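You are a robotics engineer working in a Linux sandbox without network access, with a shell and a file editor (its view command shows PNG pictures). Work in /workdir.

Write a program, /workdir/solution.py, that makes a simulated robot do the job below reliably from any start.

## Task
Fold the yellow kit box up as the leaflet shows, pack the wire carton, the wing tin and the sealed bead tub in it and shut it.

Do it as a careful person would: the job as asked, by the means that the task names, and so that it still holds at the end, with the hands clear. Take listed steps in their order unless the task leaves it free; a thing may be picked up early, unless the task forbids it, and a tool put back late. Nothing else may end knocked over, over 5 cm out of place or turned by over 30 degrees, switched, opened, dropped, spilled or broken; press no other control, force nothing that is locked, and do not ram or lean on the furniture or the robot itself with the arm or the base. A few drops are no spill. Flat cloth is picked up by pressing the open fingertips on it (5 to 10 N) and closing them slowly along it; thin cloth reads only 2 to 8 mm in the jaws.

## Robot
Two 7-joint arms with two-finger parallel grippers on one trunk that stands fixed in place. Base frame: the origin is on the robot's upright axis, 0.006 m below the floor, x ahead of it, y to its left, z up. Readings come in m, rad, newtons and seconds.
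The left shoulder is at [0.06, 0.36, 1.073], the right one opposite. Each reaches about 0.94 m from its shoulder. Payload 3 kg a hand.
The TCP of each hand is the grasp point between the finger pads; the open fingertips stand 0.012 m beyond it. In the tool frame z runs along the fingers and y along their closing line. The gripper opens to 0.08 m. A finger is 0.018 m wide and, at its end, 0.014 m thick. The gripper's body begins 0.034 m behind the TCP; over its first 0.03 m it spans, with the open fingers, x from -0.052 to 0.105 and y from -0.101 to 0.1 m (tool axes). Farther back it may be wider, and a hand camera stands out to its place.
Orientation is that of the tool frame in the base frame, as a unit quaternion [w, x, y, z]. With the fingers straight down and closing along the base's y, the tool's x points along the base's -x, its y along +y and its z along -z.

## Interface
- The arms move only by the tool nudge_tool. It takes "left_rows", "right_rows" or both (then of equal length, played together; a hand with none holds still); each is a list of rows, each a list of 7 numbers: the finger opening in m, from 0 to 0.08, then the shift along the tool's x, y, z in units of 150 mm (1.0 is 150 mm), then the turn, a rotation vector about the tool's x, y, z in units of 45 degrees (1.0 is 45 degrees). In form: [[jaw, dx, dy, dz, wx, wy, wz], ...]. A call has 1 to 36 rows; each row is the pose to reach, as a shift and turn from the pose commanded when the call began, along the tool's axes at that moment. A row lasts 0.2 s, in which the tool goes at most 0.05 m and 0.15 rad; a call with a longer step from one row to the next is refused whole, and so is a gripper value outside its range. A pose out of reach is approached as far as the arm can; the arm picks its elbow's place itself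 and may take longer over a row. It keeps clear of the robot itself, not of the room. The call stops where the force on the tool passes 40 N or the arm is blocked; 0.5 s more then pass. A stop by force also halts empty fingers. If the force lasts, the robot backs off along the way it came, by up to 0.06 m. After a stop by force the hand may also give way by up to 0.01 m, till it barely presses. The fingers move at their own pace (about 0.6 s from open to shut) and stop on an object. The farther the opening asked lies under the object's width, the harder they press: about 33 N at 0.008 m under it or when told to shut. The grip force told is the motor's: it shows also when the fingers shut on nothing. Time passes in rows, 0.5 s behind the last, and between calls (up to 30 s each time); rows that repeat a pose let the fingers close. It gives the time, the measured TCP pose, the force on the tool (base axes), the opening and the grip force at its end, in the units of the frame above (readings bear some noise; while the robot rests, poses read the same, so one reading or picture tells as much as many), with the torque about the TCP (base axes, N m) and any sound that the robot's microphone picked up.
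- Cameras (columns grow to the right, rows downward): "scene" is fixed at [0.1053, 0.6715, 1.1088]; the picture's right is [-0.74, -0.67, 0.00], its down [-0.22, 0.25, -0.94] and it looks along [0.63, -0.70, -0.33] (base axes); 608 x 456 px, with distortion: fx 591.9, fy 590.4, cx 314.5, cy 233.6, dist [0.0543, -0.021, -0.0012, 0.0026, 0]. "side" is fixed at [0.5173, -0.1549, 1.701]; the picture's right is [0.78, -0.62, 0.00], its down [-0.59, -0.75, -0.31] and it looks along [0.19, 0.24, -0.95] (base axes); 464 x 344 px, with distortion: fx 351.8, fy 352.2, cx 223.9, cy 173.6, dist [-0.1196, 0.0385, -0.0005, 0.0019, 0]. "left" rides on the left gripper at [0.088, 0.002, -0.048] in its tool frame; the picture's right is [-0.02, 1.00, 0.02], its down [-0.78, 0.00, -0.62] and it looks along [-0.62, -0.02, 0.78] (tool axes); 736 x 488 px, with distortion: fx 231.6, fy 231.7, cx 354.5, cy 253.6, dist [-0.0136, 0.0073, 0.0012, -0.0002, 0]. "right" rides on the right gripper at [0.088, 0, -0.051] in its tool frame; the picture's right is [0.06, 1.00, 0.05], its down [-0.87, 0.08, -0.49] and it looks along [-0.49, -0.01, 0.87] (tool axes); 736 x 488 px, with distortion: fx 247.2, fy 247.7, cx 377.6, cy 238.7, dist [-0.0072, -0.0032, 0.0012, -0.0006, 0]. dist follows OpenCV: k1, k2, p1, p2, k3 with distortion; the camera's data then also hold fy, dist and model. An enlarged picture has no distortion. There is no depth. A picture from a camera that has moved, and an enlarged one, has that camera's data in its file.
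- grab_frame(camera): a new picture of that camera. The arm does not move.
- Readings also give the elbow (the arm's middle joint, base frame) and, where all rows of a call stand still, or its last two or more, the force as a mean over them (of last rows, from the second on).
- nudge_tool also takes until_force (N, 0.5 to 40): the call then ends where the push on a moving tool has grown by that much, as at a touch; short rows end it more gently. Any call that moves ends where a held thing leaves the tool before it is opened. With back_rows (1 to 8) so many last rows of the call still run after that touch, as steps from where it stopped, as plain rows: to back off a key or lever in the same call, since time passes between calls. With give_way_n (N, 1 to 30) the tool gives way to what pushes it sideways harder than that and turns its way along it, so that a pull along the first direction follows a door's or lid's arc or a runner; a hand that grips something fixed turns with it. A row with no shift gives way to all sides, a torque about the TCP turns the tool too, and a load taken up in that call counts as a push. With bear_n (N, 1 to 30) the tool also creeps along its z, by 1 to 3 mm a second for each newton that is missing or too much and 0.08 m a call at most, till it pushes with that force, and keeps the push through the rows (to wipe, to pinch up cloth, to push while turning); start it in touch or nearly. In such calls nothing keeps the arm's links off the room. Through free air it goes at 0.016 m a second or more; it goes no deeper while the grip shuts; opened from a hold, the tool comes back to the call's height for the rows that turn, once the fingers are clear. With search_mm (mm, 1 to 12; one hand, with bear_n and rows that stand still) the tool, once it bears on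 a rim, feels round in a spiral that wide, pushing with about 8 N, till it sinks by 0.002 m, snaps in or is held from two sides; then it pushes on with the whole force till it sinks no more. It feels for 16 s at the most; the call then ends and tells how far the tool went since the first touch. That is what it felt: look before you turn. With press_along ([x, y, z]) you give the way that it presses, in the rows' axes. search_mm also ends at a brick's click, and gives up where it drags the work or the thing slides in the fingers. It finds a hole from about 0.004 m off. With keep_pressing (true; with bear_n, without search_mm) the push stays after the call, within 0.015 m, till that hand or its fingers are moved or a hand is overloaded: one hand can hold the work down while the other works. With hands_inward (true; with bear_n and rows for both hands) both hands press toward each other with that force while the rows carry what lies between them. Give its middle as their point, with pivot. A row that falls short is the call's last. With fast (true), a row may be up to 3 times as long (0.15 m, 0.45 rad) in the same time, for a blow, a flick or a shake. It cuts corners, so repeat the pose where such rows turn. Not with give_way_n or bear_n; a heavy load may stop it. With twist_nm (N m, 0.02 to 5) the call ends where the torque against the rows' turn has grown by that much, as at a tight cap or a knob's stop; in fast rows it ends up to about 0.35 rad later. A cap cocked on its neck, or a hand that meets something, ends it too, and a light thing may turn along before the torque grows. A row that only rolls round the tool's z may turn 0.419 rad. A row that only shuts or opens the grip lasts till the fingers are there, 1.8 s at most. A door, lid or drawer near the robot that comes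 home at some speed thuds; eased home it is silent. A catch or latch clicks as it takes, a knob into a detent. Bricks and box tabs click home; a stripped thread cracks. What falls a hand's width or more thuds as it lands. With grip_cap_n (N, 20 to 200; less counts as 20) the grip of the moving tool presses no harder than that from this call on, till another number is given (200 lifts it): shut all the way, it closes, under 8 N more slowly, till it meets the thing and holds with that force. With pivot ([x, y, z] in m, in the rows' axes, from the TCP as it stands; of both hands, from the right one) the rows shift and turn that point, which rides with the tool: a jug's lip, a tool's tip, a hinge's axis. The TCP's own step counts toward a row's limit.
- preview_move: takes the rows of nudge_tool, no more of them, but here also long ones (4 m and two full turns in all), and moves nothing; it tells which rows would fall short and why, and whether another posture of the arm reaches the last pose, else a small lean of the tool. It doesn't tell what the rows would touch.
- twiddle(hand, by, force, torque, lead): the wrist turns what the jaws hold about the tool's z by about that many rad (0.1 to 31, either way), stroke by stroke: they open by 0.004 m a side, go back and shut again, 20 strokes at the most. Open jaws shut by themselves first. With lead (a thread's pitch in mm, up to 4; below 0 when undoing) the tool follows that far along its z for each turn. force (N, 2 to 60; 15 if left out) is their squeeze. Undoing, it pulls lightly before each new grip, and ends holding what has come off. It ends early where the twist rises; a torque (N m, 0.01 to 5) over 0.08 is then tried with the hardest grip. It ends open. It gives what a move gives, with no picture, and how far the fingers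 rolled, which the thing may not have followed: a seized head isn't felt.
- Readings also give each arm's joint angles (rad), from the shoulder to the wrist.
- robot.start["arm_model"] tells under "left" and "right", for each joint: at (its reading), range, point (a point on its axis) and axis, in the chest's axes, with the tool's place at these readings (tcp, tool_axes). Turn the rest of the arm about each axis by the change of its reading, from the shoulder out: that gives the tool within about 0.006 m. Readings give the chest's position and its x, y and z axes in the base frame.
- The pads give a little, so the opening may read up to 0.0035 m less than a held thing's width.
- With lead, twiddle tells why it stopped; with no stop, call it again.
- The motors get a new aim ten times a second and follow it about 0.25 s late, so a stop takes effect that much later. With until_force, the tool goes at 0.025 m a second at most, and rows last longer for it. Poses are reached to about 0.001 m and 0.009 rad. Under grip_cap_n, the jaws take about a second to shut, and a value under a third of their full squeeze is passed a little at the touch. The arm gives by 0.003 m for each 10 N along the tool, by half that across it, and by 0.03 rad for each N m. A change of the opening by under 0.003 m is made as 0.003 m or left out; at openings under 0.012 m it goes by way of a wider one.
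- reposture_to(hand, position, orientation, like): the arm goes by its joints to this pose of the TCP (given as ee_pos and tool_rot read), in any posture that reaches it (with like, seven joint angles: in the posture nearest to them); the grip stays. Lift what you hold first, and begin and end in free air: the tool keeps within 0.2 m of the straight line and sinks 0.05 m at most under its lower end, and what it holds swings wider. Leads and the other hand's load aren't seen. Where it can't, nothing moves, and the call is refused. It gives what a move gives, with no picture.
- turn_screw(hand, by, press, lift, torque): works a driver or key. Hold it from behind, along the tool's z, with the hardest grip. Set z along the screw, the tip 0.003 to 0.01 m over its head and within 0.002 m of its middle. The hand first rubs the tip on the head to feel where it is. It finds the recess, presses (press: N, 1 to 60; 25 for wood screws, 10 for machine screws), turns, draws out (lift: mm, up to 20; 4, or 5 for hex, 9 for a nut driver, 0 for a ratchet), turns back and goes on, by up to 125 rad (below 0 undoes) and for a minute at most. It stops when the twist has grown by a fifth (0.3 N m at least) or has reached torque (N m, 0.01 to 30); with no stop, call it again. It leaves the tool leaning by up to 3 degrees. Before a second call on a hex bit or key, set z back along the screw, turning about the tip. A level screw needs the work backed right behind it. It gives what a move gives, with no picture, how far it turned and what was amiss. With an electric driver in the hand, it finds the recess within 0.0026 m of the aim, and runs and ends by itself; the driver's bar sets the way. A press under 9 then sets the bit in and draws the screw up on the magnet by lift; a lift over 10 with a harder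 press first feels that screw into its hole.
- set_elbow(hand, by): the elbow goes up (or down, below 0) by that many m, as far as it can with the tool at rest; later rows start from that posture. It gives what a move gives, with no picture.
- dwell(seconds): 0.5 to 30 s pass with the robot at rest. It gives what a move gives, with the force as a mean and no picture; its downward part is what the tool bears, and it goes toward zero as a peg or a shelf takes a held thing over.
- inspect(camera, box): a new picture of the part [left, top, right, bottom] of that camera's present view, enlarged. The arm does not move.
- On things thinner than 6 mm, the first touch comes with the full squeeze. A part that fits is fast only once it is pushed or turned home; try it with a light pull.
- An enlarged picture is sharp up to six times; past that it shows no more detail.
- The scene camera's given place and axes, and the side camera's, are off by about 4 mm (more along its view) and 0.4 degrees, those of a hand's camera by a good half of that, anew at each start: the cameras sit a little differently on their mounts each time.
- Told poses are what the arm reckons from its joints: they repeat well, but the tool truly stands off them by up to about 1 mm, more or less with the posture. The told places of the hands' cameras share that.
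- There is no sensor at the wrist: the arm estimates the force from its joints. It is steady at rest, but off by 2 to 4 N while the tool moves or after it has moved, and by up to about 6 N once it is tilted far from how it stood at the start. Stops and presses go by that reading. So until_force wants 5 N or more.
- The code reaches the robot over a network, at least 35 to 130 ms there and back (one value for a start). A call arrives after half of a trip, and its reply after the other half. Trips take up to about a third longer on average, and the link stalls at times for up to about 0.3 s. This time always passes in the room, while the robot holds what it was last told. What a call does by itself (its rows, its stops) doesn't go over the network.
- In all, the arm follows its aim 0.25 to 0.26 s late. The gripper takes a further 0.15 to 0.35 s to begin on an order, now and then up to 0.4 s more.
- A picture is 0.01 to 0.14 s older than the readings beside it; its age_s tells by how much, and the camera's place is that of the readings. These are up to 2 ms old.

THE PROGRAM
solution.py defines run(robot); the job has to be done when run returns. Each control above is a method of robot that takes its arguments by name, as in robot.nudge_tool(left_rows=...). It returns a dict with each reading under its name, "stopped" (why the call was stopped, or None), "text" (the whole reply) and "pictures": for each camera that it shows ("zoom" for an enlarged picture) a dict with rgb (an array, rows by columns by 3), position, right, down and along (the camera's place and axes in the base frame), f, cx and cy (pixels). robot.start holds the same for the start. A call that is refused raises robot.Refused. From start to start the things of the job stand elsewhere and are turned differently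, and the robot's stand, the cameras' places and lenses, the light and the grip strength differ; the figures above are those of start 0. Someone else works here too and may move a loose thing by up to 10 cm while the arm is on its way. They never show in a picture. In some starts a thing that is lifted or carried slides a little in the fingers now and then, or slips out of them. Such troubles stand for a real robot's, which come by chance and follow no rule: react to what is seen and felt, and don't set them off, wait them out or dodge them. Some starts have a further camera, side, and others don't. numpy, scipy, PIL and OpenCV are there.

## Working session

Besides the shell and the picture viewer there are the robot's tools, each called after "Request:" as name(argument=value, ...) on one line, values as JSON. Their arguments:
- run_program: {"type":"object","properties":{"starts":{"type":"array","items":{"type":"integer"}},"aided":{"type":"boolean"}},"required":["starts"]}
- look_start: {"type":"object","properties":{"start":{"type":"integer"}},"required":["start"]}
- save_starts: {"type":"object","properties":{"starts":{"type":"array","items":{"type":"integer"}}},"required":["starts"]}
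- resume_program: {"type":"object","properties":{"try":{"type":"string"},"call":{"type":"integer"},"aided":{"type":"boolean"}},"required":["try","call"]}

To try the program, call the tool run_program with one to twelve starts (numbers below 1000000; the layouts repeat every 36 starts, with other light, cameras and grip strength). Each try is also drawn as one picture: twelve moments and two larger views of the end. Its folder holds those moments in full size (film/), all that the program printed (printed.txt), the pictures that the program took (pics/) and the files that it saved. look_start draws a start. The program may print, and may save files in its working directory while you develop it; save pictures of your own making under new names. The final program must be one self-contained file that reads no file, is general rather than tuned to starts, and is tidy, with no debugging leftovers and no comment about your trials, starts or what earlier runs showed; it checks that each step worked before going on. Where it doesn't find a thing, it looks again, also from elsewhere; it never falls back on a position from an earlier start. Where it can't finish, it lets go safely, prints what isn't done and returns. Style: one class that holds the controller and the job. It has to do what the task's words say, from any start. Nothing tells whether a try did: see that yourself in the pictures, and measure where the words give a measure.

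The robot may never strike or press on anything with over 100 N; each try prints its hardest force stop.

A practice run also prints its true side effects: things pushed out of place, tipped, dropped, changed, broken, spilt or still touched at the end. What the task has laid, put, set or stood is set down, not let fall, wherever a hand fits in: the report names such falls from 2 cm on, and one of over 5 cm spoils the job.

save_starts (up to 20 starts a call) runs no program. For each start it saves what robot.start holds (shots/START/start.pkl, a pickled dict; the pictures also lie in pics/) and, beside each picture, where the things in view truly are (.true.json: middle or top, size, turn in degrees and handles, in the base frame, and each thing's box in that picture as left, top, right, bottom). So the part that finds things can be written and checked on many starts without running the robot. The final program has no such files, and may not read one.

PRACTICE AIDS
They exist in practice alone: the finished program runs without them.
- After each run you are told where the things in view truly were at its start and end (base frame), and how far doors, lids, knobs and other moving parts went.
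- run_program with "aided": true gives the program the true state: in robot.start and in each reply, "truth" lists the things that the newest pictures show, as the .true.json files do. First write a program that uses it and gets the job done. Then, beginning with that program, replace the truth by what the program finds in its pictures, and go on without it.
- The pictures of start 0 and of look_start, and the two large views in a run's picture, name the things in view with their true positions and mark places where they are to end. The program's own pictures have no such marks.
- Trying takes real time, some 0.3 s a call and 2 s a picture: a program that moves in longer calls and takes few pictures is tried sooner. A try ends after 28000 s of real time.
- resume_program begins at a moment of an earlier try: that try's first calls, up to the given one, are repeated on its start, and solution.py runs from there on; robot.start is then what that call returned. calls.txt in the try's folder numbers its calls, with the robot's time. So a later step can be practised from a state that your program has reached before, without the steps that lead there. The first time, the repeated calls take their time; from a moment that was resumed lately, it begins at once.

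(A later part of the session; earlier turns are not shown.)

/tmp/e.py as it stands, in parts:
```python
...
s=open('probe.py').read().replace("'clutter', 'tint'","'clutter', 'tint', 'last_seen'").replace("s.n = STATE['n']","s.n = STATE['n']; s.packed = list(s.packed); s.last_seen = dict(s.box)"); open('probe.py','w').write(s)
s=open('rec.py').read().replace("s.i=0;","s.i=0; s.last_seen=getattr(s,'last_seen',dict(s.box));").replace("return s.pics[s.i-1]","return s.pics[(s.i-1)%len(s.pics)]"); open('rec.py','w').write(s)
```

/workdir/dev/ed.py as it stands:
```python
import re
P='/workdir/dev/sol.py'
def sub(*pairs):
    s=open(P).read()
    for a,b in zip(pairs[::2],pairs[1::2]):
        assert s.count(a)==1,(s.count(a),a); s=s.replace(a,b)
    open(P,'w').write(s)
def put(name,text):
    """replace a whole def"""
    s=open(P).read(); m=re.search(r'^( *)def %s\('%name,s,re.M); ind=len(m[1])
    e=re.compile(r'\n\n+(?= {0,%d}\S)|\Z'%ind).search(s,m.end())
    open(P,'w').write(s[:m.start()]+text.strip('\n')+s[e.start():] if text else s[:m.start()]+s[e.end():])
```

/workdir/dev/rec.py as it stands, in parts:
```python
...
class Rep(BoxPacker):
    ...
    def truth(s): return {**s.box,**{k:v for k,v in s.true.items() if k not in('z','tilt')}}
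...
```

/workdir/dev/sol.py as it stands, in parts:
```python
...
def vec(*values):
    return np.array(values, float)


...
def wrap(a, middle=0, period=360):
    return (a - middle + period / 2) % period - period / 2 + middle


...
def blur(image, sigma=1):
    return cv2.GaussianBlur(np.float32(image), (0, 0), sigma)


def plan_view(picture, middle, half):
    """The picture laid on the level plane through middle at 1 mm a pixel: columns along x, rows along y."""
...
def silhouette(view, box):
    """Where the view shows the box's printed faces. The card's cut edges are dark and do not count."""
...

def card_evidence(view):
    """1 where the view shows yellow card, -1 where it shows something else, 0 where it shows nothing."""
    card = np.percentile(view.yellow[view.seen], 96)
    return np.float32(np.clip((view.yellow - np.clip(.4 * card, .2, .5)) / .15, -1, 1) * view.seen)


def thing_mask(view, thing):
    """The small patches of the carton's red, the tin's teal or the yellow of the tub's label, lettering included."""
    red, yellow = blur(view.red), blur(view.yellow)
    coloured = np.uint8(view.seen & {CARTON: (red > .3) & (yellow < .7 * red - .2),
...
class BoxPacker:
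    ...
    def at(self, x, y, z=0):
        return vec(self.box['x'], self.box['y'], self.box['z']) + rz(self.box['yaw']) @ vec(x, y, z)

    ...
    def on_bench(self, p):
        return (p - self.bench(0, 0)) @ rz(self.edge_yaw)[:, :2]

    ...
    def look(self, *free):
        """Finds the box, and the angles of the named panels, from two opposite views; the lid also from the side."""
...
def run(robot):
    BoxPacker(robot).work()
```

Request:
run_program(starts=[37,39,44,42,51,52], aided=true)

```text
start 37: the program ran to its end; ended at 1319 s after 677 calls; force stops 0; side effects: none; picture: runs/075_start37/film.png
truly, at the start (base frame, m): yellow kit box middle [0.721, 0.296, 0.743], turned -4.0 degrees; wire carton middle [0.768, 0.046, 0.751], turned -94.0 degrees; yellow kit box inside top [0.721, 0.298, 0.745], turned -4.0 degrees; wing tin middle [0.652, 0.069, 0.75], turned 55.0 degrees; sealed bead tub middle [0.643, -0.022, 0.752], turned 75.0 degrees; yellow kit box left back ear middle [0.63, 0.397, 0.743], turned to 0.0 degrees (shut 90.0, open 0.0); yellow kit box left side middle [0.622, 0.304, 0.743], turned to -0.0 degrees (shut 90.0, open 0.0); round punch middle [0.669, -0.119, 0.77], turned -69.0 degrees; yellow kit box left lid wing middle [0.646, 0.488, 0.743], turned to 0.0 degrees (shut 90.0, open 0.0); round punch middle [0.71, -0.103, 0.77], turned -69.0 degrees; yellow kit box back wall middle [0.728, 0.39, 0.743], turned to -0.0 degrees (shut 90.0, open 0.0); yellow kit box left front ear middle [0.615, 0.207, 0.743], turned to -0.0 degrees (shut 90.0, open 0.0); yellow kit box lid middle [0.735, 0.479, 0.743], turned to 0.0 degrees (shut 90.0, open 0.0); round punch middle [0.751, -0.087, 0.77], turned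 -69.0 degrees; yellow kit box front wall middle [0.714, 0.202, 0.743], turned to -0.0 degrees (shut 90.0, open 0.0); yellow kit box lid flap middle [0.741, 0.563, 0.743], turned to 0.0 degrees (shut 90.0, open 0.0)
truly, at the end (base frame, m): yellow kit box middle [0.642, 0.196, 0.743], turned 62.0 degrees; yellow kit box inside top [0.641, 0.197, 0.745], turned 62.0 degrees; yellow kit box right side middle [0.678, 0.263, 0.766], turned to 89.3 degrees (shut 90.0, open 0.0); yellow kit box right lid wing middle [0.671, 0.259, 0.77], turned to 96.8 degrees (shut 90.0, open 0.0); yellow kit box right back ear middle [0.606, 0.273, 0.766], turned to 89.4 degrees (shut 90.0, open 0.0); yellow kit box lid middle [0.636, 0.199, 0.787], turned to 93.7 degrees (shut 90.0, open 0.0); yellow kit box wall top middle [0.702, 0.163, 0.789], turned to 80.6 degrees (shut 90.0, open 0.0); yellow kit box lid flap middle [0.695, 0.167, 0.768], turned to 85.9 degrees (shut 90.0, open 0.0); yellow kit box inner wall middle [0.699, 0.165, 0.767], turned to 98.4 degrees (shut 90.0, open 0.0); yellow kit box front wall middle [0.705, 0.162, 0.766], turned to 89.4 degrees (shut 90.0, open 0.0); yellow kit box back wall middle [0.578, 0.23, 0.766], turned to 87.3 degrees (shut 90.0, open 0.0); yellow kit box left lid wing middle [0.604, 0.136, 0.77], turned to 94.8 degrees (shut 90.0, open 0.0); yellow kit box left side middle [0.606, 0.128, 0.766], turned to 89.8 degrees (shut 90.0, open 0.0); box leaflet middle [1.008, 0.32, 0.874], turned -88.0 degrees; round punch middle [0.669, -0.119, 0.77], turned -69.0 degrees; guide plate middle [0.677, -0.342, 0.749], turned -80.0 degrees
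truly, parts that move: yellow kit box left back ear turns from 90 (shut) to 0 (open) degrees: 0 at the start, 0 to 158.9 on the way, 89.4 at the end; yellow kit box left side turns from 90 (shut) to 0 (open) degrees: -0 at the start, -0 to 119.9 on the way, 89.8 at the end; yellow kit box left lid wing turns from 90 (shut) to 0 (open) degrees: 0 at the start, -0.5 to 161.5 on the way, 94.8 at the end; yellow kit box back wall turns from 90 (shut) to 0 (open) degrees: -0 at the start, -1.5 to 90.7 on the way, 87.3 at the end; yellow kit box left front ear turns from 90 (shut) to 0 (open) degrees: -0 at the start, -0 to 146 on the way, 89.6 at the end; yellow kit box lid turns from 90 (shut) to 0 (open) degrees: 0 at the start, -2.4 to 93.7 on the way, 93.7 at the end; yellow kit box front wall turns from 90 (shut) to 0 (open) degrees: -0 at the start, -0.1 to 91.4 on the way, 89.4 at the end; yellow kit box lid flap turns from 90 (shut) to 0 (open) degrees: 0 at the start, -2.4 to 91.4 on the way, 85.9 at the end

start 39: the program ran to its end; ended at 1239 s after 651 calls; force stops 0; side effects: none; picture: runs/075_start39/film.png
truly, at the start (base frame, m): yellow kit box middle [0.677, 0.139, 0.745], turned 31.0 degrees; wire carton middle [0.755, -0.138, 0.753], turned 71.0 degrees; yellow kit box inside top [0.676, 0.14, 0.747], turned 31.0 degrees; wing tin middle [0.616, -0.046, 0.752], turned 16.0 degrees; sealed bead tub middle [0.658, -0.123, 0.753], turned -164.0 degrees; round punch middle [0.603, -0.216, 0.775], turned -92.0 degrees; round punch middle [0.651, -0.218, 0.775], turned -92.0 degrees; round punch middle [0.699, -0.219, 0.775], turned -92.0 degrees; yellow kit box left lid wing middle [0.506, 0.254, 0.745], turned to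 0.0 degrees (shut 90.0, open 0.0); round punch middle [0.746, -0.22, 0.775], turned -92.0 degrees; punch stand middle [0.722, -0.22, 0.752], turned -92.0 degrees; yellow kit box lid middle [0.584, 0.296, 0.745], turned to -0.0 degrees (shut 90.0, open 0.0); yellow kit box left back ear middle [0.544, 0.169, 0.745], turned to 0.0 degrees (shut 90.0, open 0.0); guide plate middle [0.596, -0.408, 0.751], turned -111.0 degrees; yellow kit box lid flap middle [0.541, 0.369, 0.745], turned to 0.0 degrees (shut 90.0, open 0.0); yellow kit box back wall middle [0.629, 0.22, 0.745], turned to -0.0 degrees (shut 90.0, open 0.0)
truly, at the end (base frame, m): yellow kit box middle [0.619, 0.051, 0.745], turned 61.0 degrees; yellow kit box inside top [0.617, 0.052, 0.747], turned 61.0 degrees; yellow kit box right side middle [0.656, 0.118, 0.768], turned to 89.3 degrees (shut 90.0, open 0.0); yellow kit box right lid wing middle [0.649, 0.115, 0.772], turned to 95.1 degrees (shut 90.0, open 0.0); yellow kit box lid middle [0.613, 0.055, 0.789], turned to 93.6 degrees (shut 90.0, open 0.0); yellow kit box wall top middle [0.679, 0.018, 0.791], turned to 83.0 degrees (shut 90.0, open 0.0); yellow kit box lid flap middle [0.671, 0.022, 0.77], turned to 86.0 degrees (shut 90.0, open 0.0); yellow kit box inner wall middle [0.675, 0.02, 0.769], turned to 96.0 degrees (shut 90.0, open 0.0); yellow kit box front wall middle [0.682, 0.016, 0.768], turned to 89.4 degrees (shut 90.0, open 0.0); yellow kit box back wall middle [0.555, 0.087, 0.768], turned to 87.3 degrees (shut 90.0, open 0.0); yellow kit box left lid wing middle [0.58, -0.008, 0.772], turned to 94.5 degrees (shut 90.0, open 0.0); yellow kit box left back ear middle [0.534, 0.041, 0.767], turned to 89.4 degrees (shut 90.0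, open 0.0); yellow kit box left side middle [0.582, -0.015, 0.768], turned to 91.0 degrees (shut 90.0, open 0.0); box leaflet middle [0.955, 0.2, 0.876], turned -86.0 degrees; round punch middle [0.603, -0.216, 0.775], turned -92.0 degrees; round punch middle [0.651, -0.218, 0.775], turned -92.0 degrees
truly, parts that move: yellow kit box left lid wing turns from 90 (shut) to 0 (open) degrees: 0 at the start, -1.5 to 159.1 on the way, 94.5 at the end; yellow kit box lid turns from 90 (shut) to 0 (open) degrees: -0 at the start, -2.4 to 93.6 on the way, 93.6 at the end; yellow kit box left back ear turns from 90 (shut) to 0 (open) degrees: 0 at the start, 0 to 157.1 on the way, 89.4 at the end; yellow kit box lid flap turns from 90 (shut) to 0 (open) degrees: 0 at the start, -2.6 to 91.4 on the way, 86 at the end; yellow kit box back wall turns from 90 (shut) to 0 (open) degrees: -0 at the start, -1.5 to 90.7 on the way, 87.3 at the end; yellow kit box right lid wing turns from 90 (shut) to 0 (open) degrees: 0 at the start, 0 to 163.4 on the way, 95.1 at the end; yellow kit box left side turns from 90 (shut) to 0 (open) degrees: 0 at the start, 0 to 120 on the way, 91 at the end; yellow kit box right side turns from 90 (shut) to 0 (open) degrees: -0 at the start, -0 to 134.1 on the way, 89.3 at the end

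start 44: the program ran to its end; ended at 1007 s after 510 calls; force stops 0; side effects: none; picture: runs/075_start44/film.png
truly, at the start (base frame, m): yellow kit box middle [0.691, 0.189, 0.747], turned 166.0 degrees; wire carton middle [0.778, -0.136, 0.755], turned 2.0 degrees; yellow kit box inside top [0.691, 0.187, 0.748], turned 166.0 degrees; wing tin middle [0.65, -0.162, 0.754], turned 170.0 degrees; sealed bead tub middle [0.904, -0.152, 0.755], turned -55.0 degrees; round punch middle [0.652, -0.276, 0.777], turned -88.0 degrees; round punch middle [0.701, -0.274, 0.777], turned -88.0 degrees; round punch middle [0.749, -0.272, 0.777], turned -88.0 degrees; round punch middle [0.798, -0.271, 0.777], turned -88.0 degrees; punch stand middle [0.773, -0.271, 0.754], turned -88.0 degrees; yellow kit box lid flap middle [0.626, -0.071, 0.747], turned to 0.0 degrees (shut 90.0, open 0.0); yellow kit box right back ear middle [0.572, 0.122, 0.747], turned to 0.0 degrees (shut 90.0, open 0.0); yellow kit box right side middle [0.595, 0.213, 0.747], turned to -0.0 degrees (shut 90.0, open 0.0); guide plate middle [0.649, -0.448, 0.752], turned -97.0 degrees; round punch middle [0.846, -0.269, 0.777], turned -88.0 degrees; yellow kit box right lid wing middle [0.559, 0.03, 0.747], turned to 0.0 degrees (shut 90.0, open 0.0)
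truly, at the end (base frame, m): yellow kit box middle [0.644, 0.065, 0.747], turned 66.0 degrees; wire carton middle [0.623, 0.094, 0.758], turned -22.0 degrees; yellow kit box inside top [0.643, 0.066, 0.748], turned 66.0 degrees; wing tin middle [0.675, 0.07, 0.757], turned -115.0 degrees; sealed bead tub middle [0.965, -0.08, 0.755], turned -58.0 degrees; yellow kit box right lid wing middle [0.534, 0.212, 0.819], turned to 0.3 degrees (shut 90.0, open 0.0); yellow kit box lid flap middle [0.451, 0.151, 0.877], turned to 45.6 degrees (shut 90.0, open 0.0); yellow kit box lid middle [0.5, 0.13, 0.817], turned to 0.0 degrees (shut 90.0, open 0.0); round punch middle [0.652, -0.276, 0.777], turned -88.0 degrees; yellow kit box right back ear middle [0.605, 0.139, 0.77], turned to 94.0 degrees (shut 90.0, open 0.0); round punch middle [0.701, -0.274, 0.777], turned -88.0 degrees; yellow kit box back wall middle [0.563, 0.101, 0.761], turned to 38.9 degrees (shut 90.0, open 0.0); yellow kit box left lid wing middle [0.462, 0.049, 0.819], turned to 0.4 degrees (shut 90.0, open 0.0); guide plate middle [0.649, -0.448, 0.752], turned -97.0 degrees; yellow kit box right side middle [0.676, 0.135, 0.769], turned to 89.1 degrees (shut 90.0, open 0.0); round punch middle [0.749, -0.272, 0.777], turned -88.0 degrees
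truly, parts that move: yellow kit box lid flap turns from 90 (shut) to 0 (open) degrees: 0 at the start, -2.2 to 50 on the way, 45.6 at the end; yellow kit box right back ear turns from 90 (shut) to 0 (open) degrees: 0 at the start, 0 to 159.2 on the way, 94 at the end; yellow kit box right side turns from 90 (shut) to 0 (open) degrees: -0 at the start, -0 to 133.8 on the way, 89.1 at the end; yellow kit box right lid wing turns from 90 (shut) to 0 (open) degrees: 0 at the start, 0 to 0.4 on the way, 0.3 at the end; yellow kit box back wall turns from 90 (shut) to 0 (open) degrees: -0 at the start, -1.3 to 40.5 on the way, 38.9 at the end; yellow kit box right front ear turns from 90 (shut) to 0 (open) degrees: -0 at the start, -0 to 141.7 on the way, 89.6 at the end; yellow kit box lid turns from 90 (shut) to 0 (open) degrees: -0 at the start, -2.6 to 9.9 on the way, 0 at the end; yellow kit box left side turns from 90 (shut) to 0 (open) degrees: -0 at the start, -0 to 119.6 on the way, 90 at the end
Not done: pack the bead tub, and all after it (reposture_to was refused: it found no way there; nothing moved).

start 42: the program ran to its end; ended at 1287 s after 630 calls; force stops 0; side effects: none; picture: runs/075_start42/film.png
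truly, at the start (base frame, m): yellow kit box middle [0.679, 0.296, 0.751], turned -2.0 degrees; wire carton middle [0.65, 0.068, 0.759], turned 67.0 degrees; yellow kit box inside top [0.679, 0.298, 0.753], turned -2.0 degrees; wing tin middle [0.794, 0.005, 0.758], turned -20.0 degrees; sealed bead tub middle [0.735, 0.095, 0.76], turned 111.0 degrees; round punch middle [0.613, -0.098, 0.78], turned -92.0 degrees; round punch middle [0.66, -0.1, 0.78], turned -92.0 degrees; round punch middle [0.706, -0.102, 0.78], turned -92.0 degrees; round punch middle [0.753, -0.104, 0.78], turned -92.0 degrees; yellow kit box left side middle [0.58, 0.3, 0.751], turned to -0.0 degrees (shut 90.0, open 0.0); punch stand middle [0.73, -0.103, 0.758], turned -92.0 degrees; yellow kit box left back ear middle [0.583, 0.393, 0.751], turned to 0.0 degrees (shut 90.0, open 0.0); yellow kit box left front ear middle [0.576, 0.203, 0.751], turned to -0.0 degrees (shut 90.0, open 0.0); round punch middle [0.8, -0.105, 0.78], turned -92.0 degrees; guide plate middle [0.613, -0.291, 0.757], turned -72.0 degrees; cutter die middle [0.748, -0.272, 0.775], turned -83.0 degrees
truly, at the end (base frame, m): yellow kit box middle [0.617, 0.172, 0.751], turned 60.0 degrees; yellow kit box inside top [0.615, 0.173, 0.753], turned 60.0 degrees; yellow kit box right side middle [0.655, 0.239, 0.774], turned to 89.2 degrees (shut 90.0, open 0.0); yellow kit box right lid wing middle [0.648, 0.236, 0.779], turned to 95.1 degrees (shut 90.0, open 0.0); yellow kit box lid middle [0.61, 0.176, 0.795], turned to 93.4 degrees (shut 90.0, open 0.0); yellow kit box wall top middle [0.676, 0.138, 0.797], turned to 80.6 degrees (shut 90.0, open 0.0); yellow kit box lid flap middle [0.669, 0.142, 0.777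], turned to 86.2 degrees (shut 90.0, open 0.0); yellow kit box inner wall middle [0.673, 0.14, 0.775], turned to 98.4 degrees (shut 90.0, open 0.0); yellow kit box front wall middle [0.679, 0.137, 0.774], turned to 89.4 degrees (shut 90.0, open 0.0); yellow kit box back wall middle [0.553, 0.208, 0.774], turned to 87.2 degrees (shut 90.0, open 0.0); yellow kit box left lid wing middle [0.578, 0.113, 0.779], turned to 94.3 degrees (shut 90.0, open 0.0); yellow kit box left side middle [0.579, 0.106, 0.774], turned to 89.9 degrees (shut 90.0, open 0.0); box leaflet middle [0.953, 0.286, 0.882], turned -83.0 degrees; guide plate middle [0.613, -0.291, 0.757], turned -72.0 degrees; round punch middle [0.613, -0.098, 0.78], turned -92.0 degrees; round punch middle [0.66, -0.1, 0.78], turned -92.0 degrees
truly, parts that move: yellow kit box left side turns from 90 (shut) to 0 (open) degrees: -0 at the start, -0 to 119.7 on the way, 89.9 at the end; yellow kit box left back ear turns from 90 (shut) to 0 (open) degrees: 0 at the start, 0 to 156.9 on the way, 89.4 at the end; yellow kit box left front ear turns from 90 (shut) to 0 (open) degrees: -0 at the start, -0 to 143.4 on the way, 89.6 at the end; yellow kit box back wall turns from 90 (shut) to 0 (open) degrees: -0 at the start, -0.6 to 90.6 on the way, 87.2 at the end; yellow kit box right side turns from 90 (shut) to 0 (open) degrees: -0 at the start, -0 to 134.2 on the way, 89.2 at the end; yellow kit box right back ear turns from 90 (shut) to 0 (open) degrees: 0 at the start, 0 to 157.2 on the way, 89.4 at the end; yellow kit box front wall turns from 90 (shut) to 0 (open) degrees: -0 at the start, -0.2 to 91 on the way, 89.4 at the end; yellow kit box lid turns from 90 (shut) to 0 (open) degrees: 0 at the start, -2.4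 to 93.4 on the way, 93.4 at the end

start 51: the program ran to its end; ended at 505 s after 250 calls; force stops 0; side effects: none; picture: runs/075_start51/film.png
truly, at the start (base frame, m): yellow kit box middle [0.709, 0.189, 0.735], turned 10.0 degrees; wire carton middle [0.742, -0.027, 0.743], turned -109.0 degrees; yellow kit box inside top [0.709, 0.191, 0.737], turned 10.0 degrees; wing tin middle [0.835, -0.024, 0.743], turned 77.0 degrees; sealed bead tub middle [0.622, -0.038, 0.744], turned -22.0 degrees; round punch middle [0.626, -0.12, 0.765], turned -86.0 degrees; yellow kit box left back ear middle [0.596, 0.264, 0.735], turned to 0.0 degrees (shut 90.0, open 0.0); yellow kit box left lid wing middle [0.589, 0.357, 0.735], turned to 0.0 degrees (shut 90.0, open 0.0); round punch middle [0.675, -0.116, 0.765], turned -86.0 degrees; yellow kit box left side middle [0.612, 0.172, 0.735], turned to -0.0 degrees (shut 90.0, open 0.0); yellow kit box back wall middle [0.693, 0.282, 0.735], turned to -0.0 degrees (shut 90.0, open 0.0); yellow kit box lid middle [0.677, 0.37, 0.735], turned to 0.0 degrees (shut 90.0, open 0.0); round punch middle [0.723, -0.113, 0.765], turned -86.0 degrees; yellow kit box lid flap middle [0.662, 0.453, 0.735], turned to 0.0 degrees (shut 90.0, open 0.0); guide plate middle [0.652, -0.339, 0.741], turned -89.0 degrees; yellow kit box left front ear middle [0.629, 0.077, 0.735], turned to -0.0 degrees (shut 90.0, open 0.0)
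truly, at the end (base frame, m): yellow kit box middle [0.541, 0.095, 0.735], turned -82.0 degrees; wire carton middle [0.742, -0.027, 0.743], turned -109.0 degrees; yellow kit box inside top [0.542, 0.096, 0.737], turned -82.0 degrees; wing tin middle [0.835, -0.024, 0.743], turned 77.0 degrees; sealed bead tub middle [0.622, -0.038, 0.744], turned -22.0 degrees; yellow kit box left side middle [0.528, 0.178, 0.757], turned to 71.2 degrees (shut 90.0, open 0.0); yellow kit box left back ear middle [0.597, 0.164, 0.765], turned to 94.3 degrees (shut 90.0, open 0.0); yellow kit box left front ear middle [0.435, 0.156, 0.758], turned to 17.1 degrees (shut 90.0, open 0.0); round punch middle [0.626, -0.12, 0.765], turned -86.0 degrees; guide plate middle [0.652, -0.339, 0.741], turned -89.0 degrees; round punch middle [0.675, -0.116, 0.765], turned -86.0 degrees; yellow kit box left lid wing middle [0.712, 0.211, 0.736], turned to 0.2 degrees (shut 90.0, open 0.0); cutter die middle [0.751, -0.286, 0.758], turned -80.0 degrees; round punch middle [0.723, -0.113, 0.765], turned -86.0 degrees; yellow kit box back wall middle [0.634, 0.109, 0.736], turned to -0.6 degrees (shut 90.0, open 0.0); yellow kit box front wall middle [0.447, 0.082, 0.734], turned to -0.2 degrees (shut 90.0, open 0.0)
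truly, parts that move: yellow kit box left back ear turns from 90 (shut) to 0 (open) degrees: 0 at the start, 0 to 158.3 on the way, 94.3 at the end; yellow kit box left lid wing turns from 90 (shut) to 0 (open) degrees: 0 at the start, 0 to 0.2 on the way, 0.2 at the end; yellow kit box left side turns from 90 (shut) to 0 (open) degrees: -0 at the start, -0 to 120.3 on the way, 71.2 at the end; yellow kit box back wall turns from 90 (shut) to 0 (open) degrees: -0 at the start, -1.4 to 0.2 on the way, -0.6 at the end; yellow kit box lid turns from 90 (shut) to 0 (open) degrees: 0 at the start, -0.5 to 0.1 on the way, -0 at the end; yellow kit box lid flap turns from 90 (shut) to 0 (open) degrees: 0 at the start, 0 to 0 on the way, 0 at the end; yellow kit box left front ear turns from 90 (shut) to 0 (open) degrees: -0 at the start, -0 to 39.4 on the way, 17.1 at the end; yellow kit box right side turns from 90 (shut) to 0 (open) degrees: -0 at the start, -0 to 119.4 on the way, 69.8 at the end
Not done: fold the left ears in, and all after it (out of reach).

start 52: the program ran to its end; ended at 479 s after 218 calls; force stops 0; side effects: none; picture: runs/075_start52/film.png
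truly, at the start (base frame, m): yellow kit box middle [0.682, 0.075, 0.747], turned -1.0 degrees; wire carton middle [0.741, -0.137, 0.754], turned 63.0 degrees; yellow kit box inside top [0.682, 0.077, 0.749], turned -1.0 degrees; wing tin middle [0.661, -0.159, 0.754], turned 122.0 degrees; sealed bead tub middle [0.562, -0.139, 0.756], turned 136.0 degrees; round punch middle [0.571, -0.302, 0.774], turned -73.0 degrees; round punch middle [0.612, -0.29, 0.774], turned -73.0 degrees; round punch middle [0.654, -0.277, 0.774], turned -73.0 degrees; round punch middle [0.695, -0.265, 0.774], turned -73.0 degrees; punch stand middle [0.674, -0.271, 0.753], turned -73.0 degrees; guide plate middle [0.609, -0.454, 0.753], turned -91.0 degrees; round punch middle [0.736, -0.253, 0.774], turned -73.0 degrees; yellow kit box left back ear middle [0.585, 0.171, 0.747], turned to 0.0 degrees (shut 90.0, open 0.0); yellow kit box left lid wing middle [0.597, 0.263, 0.747], turned to 0.0 degrees (shut 90.0, open 0.0); cutter die middle [0.721, -0.437, 0.771], turned -97.0 degrees; round punch middle [0.777, -0.241, 0.774], turned -73.0 degrees
truly, at the end (base frame, m): yellow kit box middle [0.497, 0.016, 0.747], turned -89.0 degrees; wire carton middle [0.741, -0.137, 0.754], turned 63.0 degrees; yellow kit box inside top [0.498, 0.016, 0.748], turned -89.0 degrees; wing tin middle [0.661, -0.159, 0.754], turned 122.0 degrees; sealed bead tub middle [0.562, -0.139, 0.756], turned 136.0 degrees; round punch middle [0.571, -0.302, 0.774], turned -73.0 degrees; round punch middle [0.612, -0.29, 0.774], turned -73.0 degrees; round punch middle [0.654, -0.277, 0.774], turned -73.0 degrees; yellow kit box left side middle [0.495, 0.104, 0.767], turned to 60.0 degrees (shut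 90.0, open 0.0); yellow kit box left back ear middle [0.561, 0.082, 0.781], turned to 96.5 degrees (shut 90.0, open 0.0); guide plate middle [0.609, -0.454, 0.753], turned -91.0 degrees; round punch middle [0.695, -0.265, 0.774], turned -73.0 degrees; yellow kit box left front ear middle [0.424, 0.078, 0.779], turned to 84.5 degrees (shut 90.0, open 0.0); punch stand middle [0.674, -0.271, 0.753], turned -73.0 degrees; round punch middle [0.736, -0.253, 0.774], turned -73.0 degrees; yellow kit box right side middle [0.497, -0.069, 0.768], turned to 69.8 degrees (shut 90.0, open 0.0)
truly, parts that move: yellow kit box left back ear turns from 90 (shut) to 0 (open) degrees: 0 at the start, 0 to 160.9 on the way, 96.5 at the end; yellow kit box left lid wing turns from 90 (shut) to 0 (open) degrees: 0 at the start, 0 to 0.2 on the way, 0.2 at the end; yellow kit box left side turns from 90 (shut) to 0 (open) degrees: -0 at the start, -0 to 119.8 on the way, 60 at the end; yellow kit box back wall turns from 90 (shut) to 0 (open) degrees: -0 at the start, -1.6 to 0.2 on the way, -1.3 at the end; yellow kit box right side turns from 90 (shut) to 0 (open) degrees: -0 at the start, -0 to 119.3 on the way, 69.8 at the end; yellow kit box right back ear turns from 90 (shut) to 0 (open) degrees: 0 at the start, 0 to 0.7 on the way, 0.7 at the end; yellow kit box front wall turns from 90 (shut) to 0 (open) degrees: -0 at the start, -0.1 to -0 on the way, -0.1 at the end; yellow kit box lid turns from 90 (shut) to 0 (open) degrees: 0 at the start, -0.7 to 0 on the way, -0.6 at the end
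Not done: fold the left ears in, and all after it (it did not hold).
```

```bash
cd /workdir && dev/S '075_start5[12]' | grep -v -E 'click, click|pack:9.. go . F[0-9] .* touch' | cut -c1-220
```

```text
# 075_start51
== 115 t=247 fold the left ears in
 ! 133 fold_ears:663 go l F1 o0.0 e59 the arm was blocked (arm near the other arm)
 SETBACK 133 ['fold_ears:663', 'go:290'] the arm was blocked (arm near the other arm)
 ! 181 fold_ears:663 go l F3 o0.0 e51 left hand out of reach, : row 5 (row 5: the arm would meet the other arm; short by 0.007 m and 0.0
 SETBACK 181 ['fold_ears:663', 'go:290'] out of reach
 ! 229 fold_ears:663 go l F2 o0.0 e54 left hand out of reach, : row 5 (row 5: the arm would meet the other arm; short by 0.01 m and 0.0
 SETBACK 229 ['fold_ears:663', 'go:290'] out of reach
END 248 t=505
  x=541 y=95 z=733 ya=-82 lbe=94 le=71 lfe=17 ri=70
# 075_start52
== 112 t=243 fold the left ears in
 145 look 494,16,-88 err -0.6 -1.0 -0.3 le=68/68 lbe=94/94 lfe=30/84 ri=68/70
 178 look 495,15,-89 err -1.1 -2.0 0.1 le=62/62 lbe=96/96 lfe=30/84 ri=70/70
 211 look 496,14,-89 err -1.1 -1.5 -0.3 le=60/60 lbe=97/96 lfe=39/84 ri=70/70
END 216 t=479
  x=497 y=16 z=744 ya=-89 lbe=96 le=60 ri=70 lfe=84
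```

```bash
cd /workdir && dev/S '075_start[34]*' | grep -v -E 'click, click|pack:9.. go . F[0-9] .* touch|^== ' | cut -c1-200
```

```text
# 075_start37
END 675 t=1319
  x=642 y=196 z=742 ya=62 lbe=89 le=90 lw=95 ba=87 lfe=90 li=94 fr=89 fl=86 ri=89 rbe=89 to=81 rfe=90 in=98 rw=97
# 075_start39
 58 spot
 61 spot
 SETBACK 61 ['raise_side:637', 'drag_to_edge:580'] not found: bead tub
 86 spot
 89 spot
 SETBACK 89 ['raise_side:637', 'drag_to_edge:580'] not found: bead tub
 476 spot
 487 spot
 491 spot
 ! 573 fold_wings:777 go r F5 o15.4 e2 the held thing left the tool
END 649 t=1239
  x=619 y=51 z=744 ya=61 lw=94 li=94 lbe=89 fl=86 ba=87 rw=95 le=91 ri=89 rbe=90 fr=89 to=83 lfe=90 rfe=90 in=96
# 075_start42
 ! 288 roll_front:713 go r F32 o35.0 e20
 473 spot carton [-16.5  12.1] -0 [-2. -2.] tin [-0.7 -0.1] 0 [0. 2.]
END 628 t=1286
  x=617 y=172 z=750 ya=60 le=90 lbe=89 lfe=90 ba=87 ri=89 rbe=89 fr=89 li=93 to=81 lw=94 rfe=90 in=98 rw=95 fl=86
# 075_start44
451 pack:892 hover:865 reposture_to was refused: it found no way there; nothing moved
 SETBACK 451 ['pack:892', 'hover:865'] reposture_to was refused: it found no way there; nothing moved
480 pack:892 hover:863 reposture_to was refused: it found no way there; nothing moved
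 SETBACK 480 ['pack:892', 'hover:863'] reposture_to was refused: it found no way there; nothing moved
492 pack:892 hover:863 reposture_to was refused: it found no way there; nothing moved
 SETBACK 492 ['pack:892', 'hover:863'] reposture_to was refused: it found no way there; nothing moved
END 508 t=1007
  x=644 y=65 z=745 ya=66 fl=46 rbe=94 ri=89 ba=39 rfe=90 le=90 lbe=92 fr=89 to=81 lfe=90 in=98
```

```bash
cd /workdir/dev && cat v1.py v2.py; python3 v2.py 200 075_start52:145
```

```text
from rec import *
ims=[]
for f in sys.argv[1:]:
    r=Rep(glob.glob(f'/workdir/runs/{f.split(":")[0]}/look_{int(f.split(":")[1]):03d}.pkl')[0],'after'); T=r.truth(); print(r.box['z']-r.true['z'],r.mount[LEFT])
    for p in r.pics:
        v=plan_view(p,r.at(0,110),240); im=rgb(v); outline(im,card_evidence(v)>0,(255,0,0)); outline(im,silhouette(v,T),(0,0,255)); ims.append(im)
show(ims,3 if len(ims)%3==0 else 2,1.0 if len(ims)>2 else 1.3)
from rec import *
ims=[]
for f in sys.argv[2:]:
    r=Rep(glob.glob(f'/workdir/runs/{f.split(":")[0]}/spot_{int(f.split(":")[1]):03d}.pkl')[0]); m,half=r.d['args'][:2]; p=r.pics[-1]
    v=plan_view(p,vec(*m[:2],r.box['z']+19),int(sys.argv[1])); im=rgb(v)
    for t,c in zip(THINGS,((0,255,0),(0,0,255),(255,0,0))): outline(im,thing_mask(v,t),c)
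    for t,(q,_,_) in r.spot_things(p,m,half).items(): cv2.circle(im,np.int32((q-v.corner)[:2]).tolist(),40,(255,255,255),1)
    ims.append(im)
show(ims,4,330/(2*int(sys.argv[1])))Traceback (most recent call last):
  File "/workdir/dev/v2.py", line 4, in <module>
    r=Rep(glob.glob(f'/workdir/runs/{f.split(":")[0]}/spot_{int(f.split(":")[1]):03d}.pkl')[0]); m,half=r.d['args'][:2]; p=r.pics[-1]
          ~~~~~~~~~~~~~~~~~~~~~~~~~~~~~~~~~~~~~~~~~~~~~~~~~~~~~~~~~~~~~~~~~~~~~~~~~~~~~~~~~^^^
IndexError: list index out of range
```

View /workdir/pics/m.png

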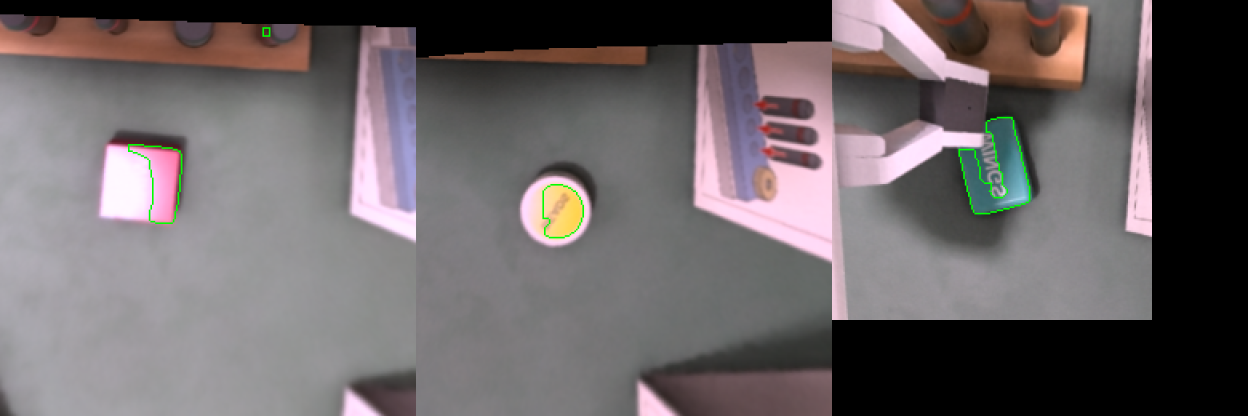

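```bash
cd /workdir/dev && sed -i 's/r.at(0,110),240/r.at(0,60),240/' v1.py && python3 v1.py 075_start52:145
```

```text
2.0001200276063855 [-1.5 -1.2 -2. ]
```

View /workdir/pics/m.png

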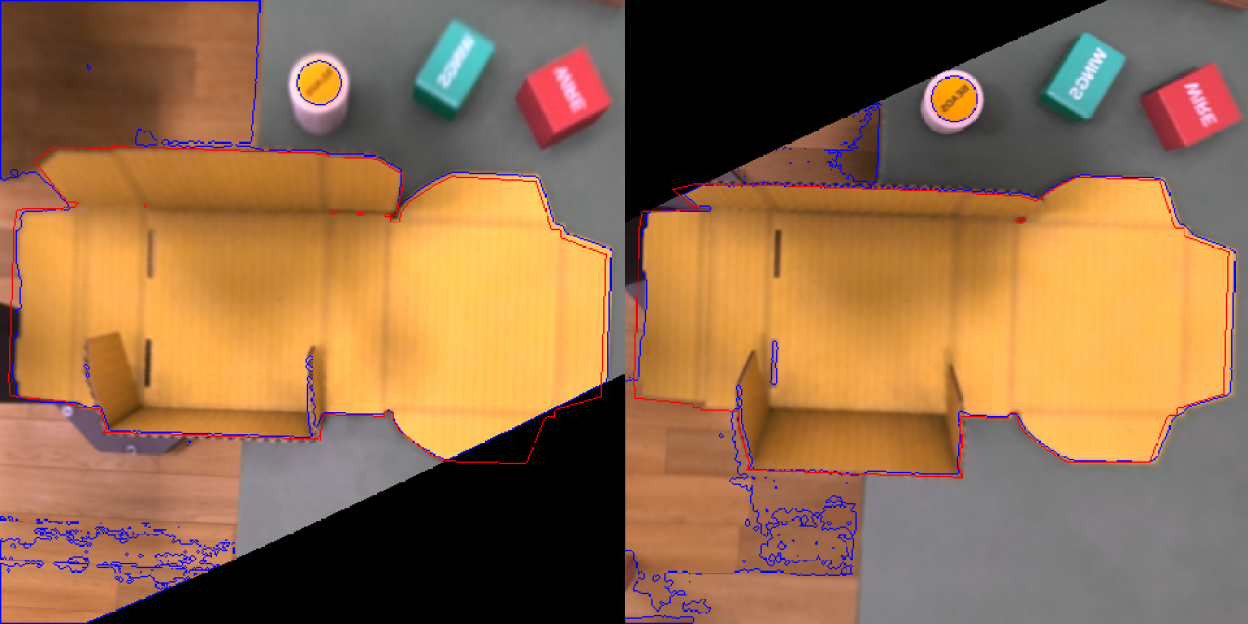

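```bash
cd /workdir/dev && cat > t14.py <<'E'
from rec import *
def one(run):
    C,Fl=[],[]
    for f in sorted(glob.glob(run+'/look_*.pkl'))[3::2]:
        r=Rep(f,'after'); T=r.truth()
        for p in r.pics[-2:]:
            v=plan_view(p,r.at(0,40),300); s=silhouette(v,T); rows,cols=np.indices(s.shape)
            u=r.on_bench(v.corner+np.dstack([cols,rows,0*rows]))[...,0]
            i=(cv2.erode(s,np.ones((11,11)))>0)&v.seen; o=(cv2.dilate(s,np.ones((15,15)))==0)&(cv2.dilate(s,np.ones((101,101)))>0)&v.seen&(u<-5)&(v.yellow>.15)
            C.append(np.c_[v.red[i],v.yellow[i]][::7]); Fl.append(np.c_[v.red[o],v.yellow[o]][::3])
    if not C: return ''
    C=np.concatenate(C); Fl=np.concatenate(Fl+[np.full((1,2),.01)])
    P=lambda x,q:' '.join('%.2f'%y for y in np.percentile(x,q))
    return f"{run[-11:]} card y {P(C[:,1],(1,10,50,90))} r {P(C[:,0],(50,))} r/y {P(C[:,0]/np.maximum(C[:,1],.01),(50,90,99))} | floor y {P(Fl[:,1],(50,95))} r/y {P(Fl[:,0]/Fl[:,1],(5,50))}"
from multiprocessing import Pool
for x in Pool(2).map(one,sorted(glob.glob('/workdir/runs/06[1679]_*')+glob.glob('/workdir/runs/075_*'))): print(x)
E
time python3 t14.py
```

```text
/061_start1 card y 0.15 0.58 0.65 0.76 r 0.30 r/y 0.46 0.51 1.25 | floor y 0.16 0.19 r/y 2.07 2.54
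061_start16 card y 0.10 0.72 0.82 0.98 r 0.37 r/y 0.46 0.51 1.80 | floor y 0.19 0.25 r/y 1.47 1.82
/061_start2 card y 0.11 1.05 1.25 1.61 r 0.36 r/y 0.29 0.33 0.77 | floor y 0.27 0.38 r/y 1.10 1.40
/061_start3 card y -0.06 0.73 0.84 1.00 r 0.42 r/y 0.51 0.57 26.39 | floor y 0.20 0.92 r/y 0.52 2.23
/061_start6 card y -0.10 0.40 0.46 0.52 r 0.47 r/y 1.02 1.17 48.21 | floor y 0.33 0.42 r/y 1.06 1.27
/061_start8 card y -0.12 0.62 0.76 0.92 r 0.40 r/y 0.51 0.57 1.68 | floor y 0.29 0.41 r/y 1.01 1.32
066_start10 card y -0.08 0.66 0.80 0.94 r 0.39 r/y 0.49 0.56 20.85 | floor y 0.42 0.52 r/y 0.99 1.12
066_start11 card y 0.08 0.94 1.16 1.48 r 0.38 r/y 0.32 0.37 0.91 | floor y 0.17 0.30 r/y 1.37 2.53
/066_start4 card y 0.51 0.63 0.74 0.90 r 0.38 r/y 0.49 0.55 0.80 | floor y 0.19 0.23 r/y 2.09 2.51
/066_start5 card y 0.57 0.64 0.72 0.79 r 0.51 r/y 0.70 0.79 0.87 | floor y 0.17 0.20 r/y 2.98 3.59
/066_start7 card y -0.10 0.91 1.39 2.01 r 0.43 r/y 0.31 0.36 1.63 | floor y 0.26 0.37 r/y 1.26 1.65
/066_start9 card y 0.44 0.72 0.86 1.04 r 0.42 r/y 0.48 0.54 0.66 | floor y 0.26 0.36 r/y 1.26 1.63
067_start11 card y 0.15 0.93 1.16 1.54 r 0.38 r/y 0.31 0.37 0.82 | floor y 0.17 0.29 r/y 1.40 2.52
067_start12 card y 0.93 1.19 1.34 1.58 r 0.40 r/y 0.31 0.34 0.45 | floor y 0.19 0.24 r/y 1.71 2.00
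067_start13 card y 0.01 0.72 0.85 1.08 r 0.43 r/y 0.51 0.57 1.79 | floor y 0.17 0.20 r/y 2.30 2.63
/067_start4 card y -0.01 0.64 0.76 0.92 r 0.38 r/y 0.49 0.56 6.46 | floor y 0.18 0.26 r/y 1.85 2.53
/067_start5 card y -0.17 0.63 0.73 0.90 r 0.52 r/y 0.70 0.81 33.35 | floor y 0.17 0.22 r/y 2.78 3.63
/067_start9 card y 0.08 0.72 0.86 1.08 r 0.42 r/y 0.48 0.55 1.05 | floor y 0.26 0.36 r/y 1.27 1.65
069_start12 card y 0.14 1.16 1.34 1.60 r 0.40 r/y 0.30 0.35 3.43 | floor y 0.19 0.23 r/y 1.72 2.04
069_start14 card y -0.03 0.80 1.03 1.24 r 0.45 r/y 0.42 0.49 36.08 | floor y 0.24 0.30 r/y 1.24 1.48
069_start15 card y 0.22 0.56 0.73 0.89 r 0.39 r/y 0.53 0.59 1.84 | floor y 0.16 0.26 r/y 1.57 2.40
069_start17 card y -0.06 0.70 0.94 1.22 r 0.41 r/y 0.43 0.48 1.42 | floor y 0.30 0.40 r/y 0.83 1.05
069_start18 card y -0.10 0.71 0.84 1.01 r 0.35 r/y 0.42 0.46 1.13 | floor y 0.21 0.27 r/y 1.59 1.96
069_start19 card y 0.10 0.69 0.85 1.08 r 0.44 r/y 0.51 0.57 3.17 | floor y 0.16 0.19 r/y 2.68 3.39
075_start37 card y 0.08 0.76 0.91 1.14 r 0.28 r/y 0.30 0.34 0.84 | floor y 0.19 0.25 r/y 1.45 1.78
075_start39 card y 0.01 0.57 0.76 0.95 r 0.45 r/y 0.54 0.64 1.51 | floor y 0.16 0.18 r/y 2.27 2.53
075_start42 card y 0.02 0.56 0.72 0.88 r 0.45 r/y 0.60 0.70 5.55 | floor y 0.25 0.34 r/y 1.26 1.62
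075_start44 card y 0.11 0.78 0.94 1.12 r 0.41 r/y 0.44 0.49 0.98 | floor y 0.21 0.27 r/y 1.46 1.80
075_start51 card y 0.37 0.42 0.54 0.65 r 0.31 r/y 0.58 0.63 0.71 | floor y 0.17 0.23 r/y 1.85 2.37
075_start52 card y 0.57 0.66 0.74 0.83 r 0.36 r/y 0.49 0.54 0.64 | floor y 0.35 0.47 r/y 0.93 1.19
real	0m9.719s
user	0m16.619s
sys	0m0.853s
```

```bash
cd /workdir/dev && python3 - <<'E'
from ed import *
put('card_evidence','''
def card_evidence(view):
    """1 where the view shows yellow card, -1 where it shows something paler or redder, 0 where it shows nothing."""
    card = np.percentile(view.yellow[view.seen], 96)
    strong = view.seen & (view.yellow >= card - .3 * abs(card))
    hue = np.clip(np.median(view.red[strong]) / max(.1, np.median(view.yellow[strong])), .25, 1.1)
    yellow = view.yellow - 2 * np.maximum(0, blur(view.red - hue * np.maximum(view.yellow, 0)) - .07)
    return np.float32(np.clip((yellow - np.clip(.4 * card, .2, .5)) / .15, -1, 1) * view.seen)
''')
E
cat > t15.py <<'E'
"""replays looks; prints bad ones and error stats old vs new"""
from rec import *
def one(f):
    r=Rep(f); free=r.d['args'][0]; T=r.true; old=r.d['after']['box']
    if not T: return None
    try: r.look(*free)
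    except Setback as e: print(f[14:],e); return None
    err=lambda b:[wrap(b[a]-T[a]) for a in('x','y','yaw')]+[max([abs(b[p]-T[p]) for p in free if p in T and p!='z'] or [0])]
    n=err(r.box)
    if max(map(abs,n[:2]))>3.3 or abs(n[2])>1.4 or n[3]>12: print(f[14:],vec(*n),'old',vec(*err(old)),[(p,round(r.box[p]),round(T[p])) for p in free if p in T and abs(r.box[p]-T[p])>12])
    return err(old)+n
from multiprocessing import Pool
fs=[f for a in sys.argv[1:] for f in sorted(glob.glob(f'/workdir/runs/{a}.pkl'))]
E=np.array([x for x in Pool(2).map(one,fs) if x]); np.set_printoptions(precision=2)
print(len(E),'mean',E.mean(0),'\nrms',np.sqrt((E**2).mean(0)),'\nmax',abs(E).max(0))
E
nproc; time python3 t15.py '075_*/look_*' '066_start10/look*' '069_start17/look*' '067_start5/look*' '069_start12/look*'
```

```text
2
226 mean [-0.47  0.12 -0.08  1.6  -0.12  0.19 -0.09  1.14] 
rms [1.14 0.91 0.31 6.14 1.   0.9  0.32 2.08] 
max [ 3.06  2.51  0.72 54.5   3.06  2.82  0.83  9.6 ]
real	1m40.365s
user	3m16.474s
sys	0m1.944s
```

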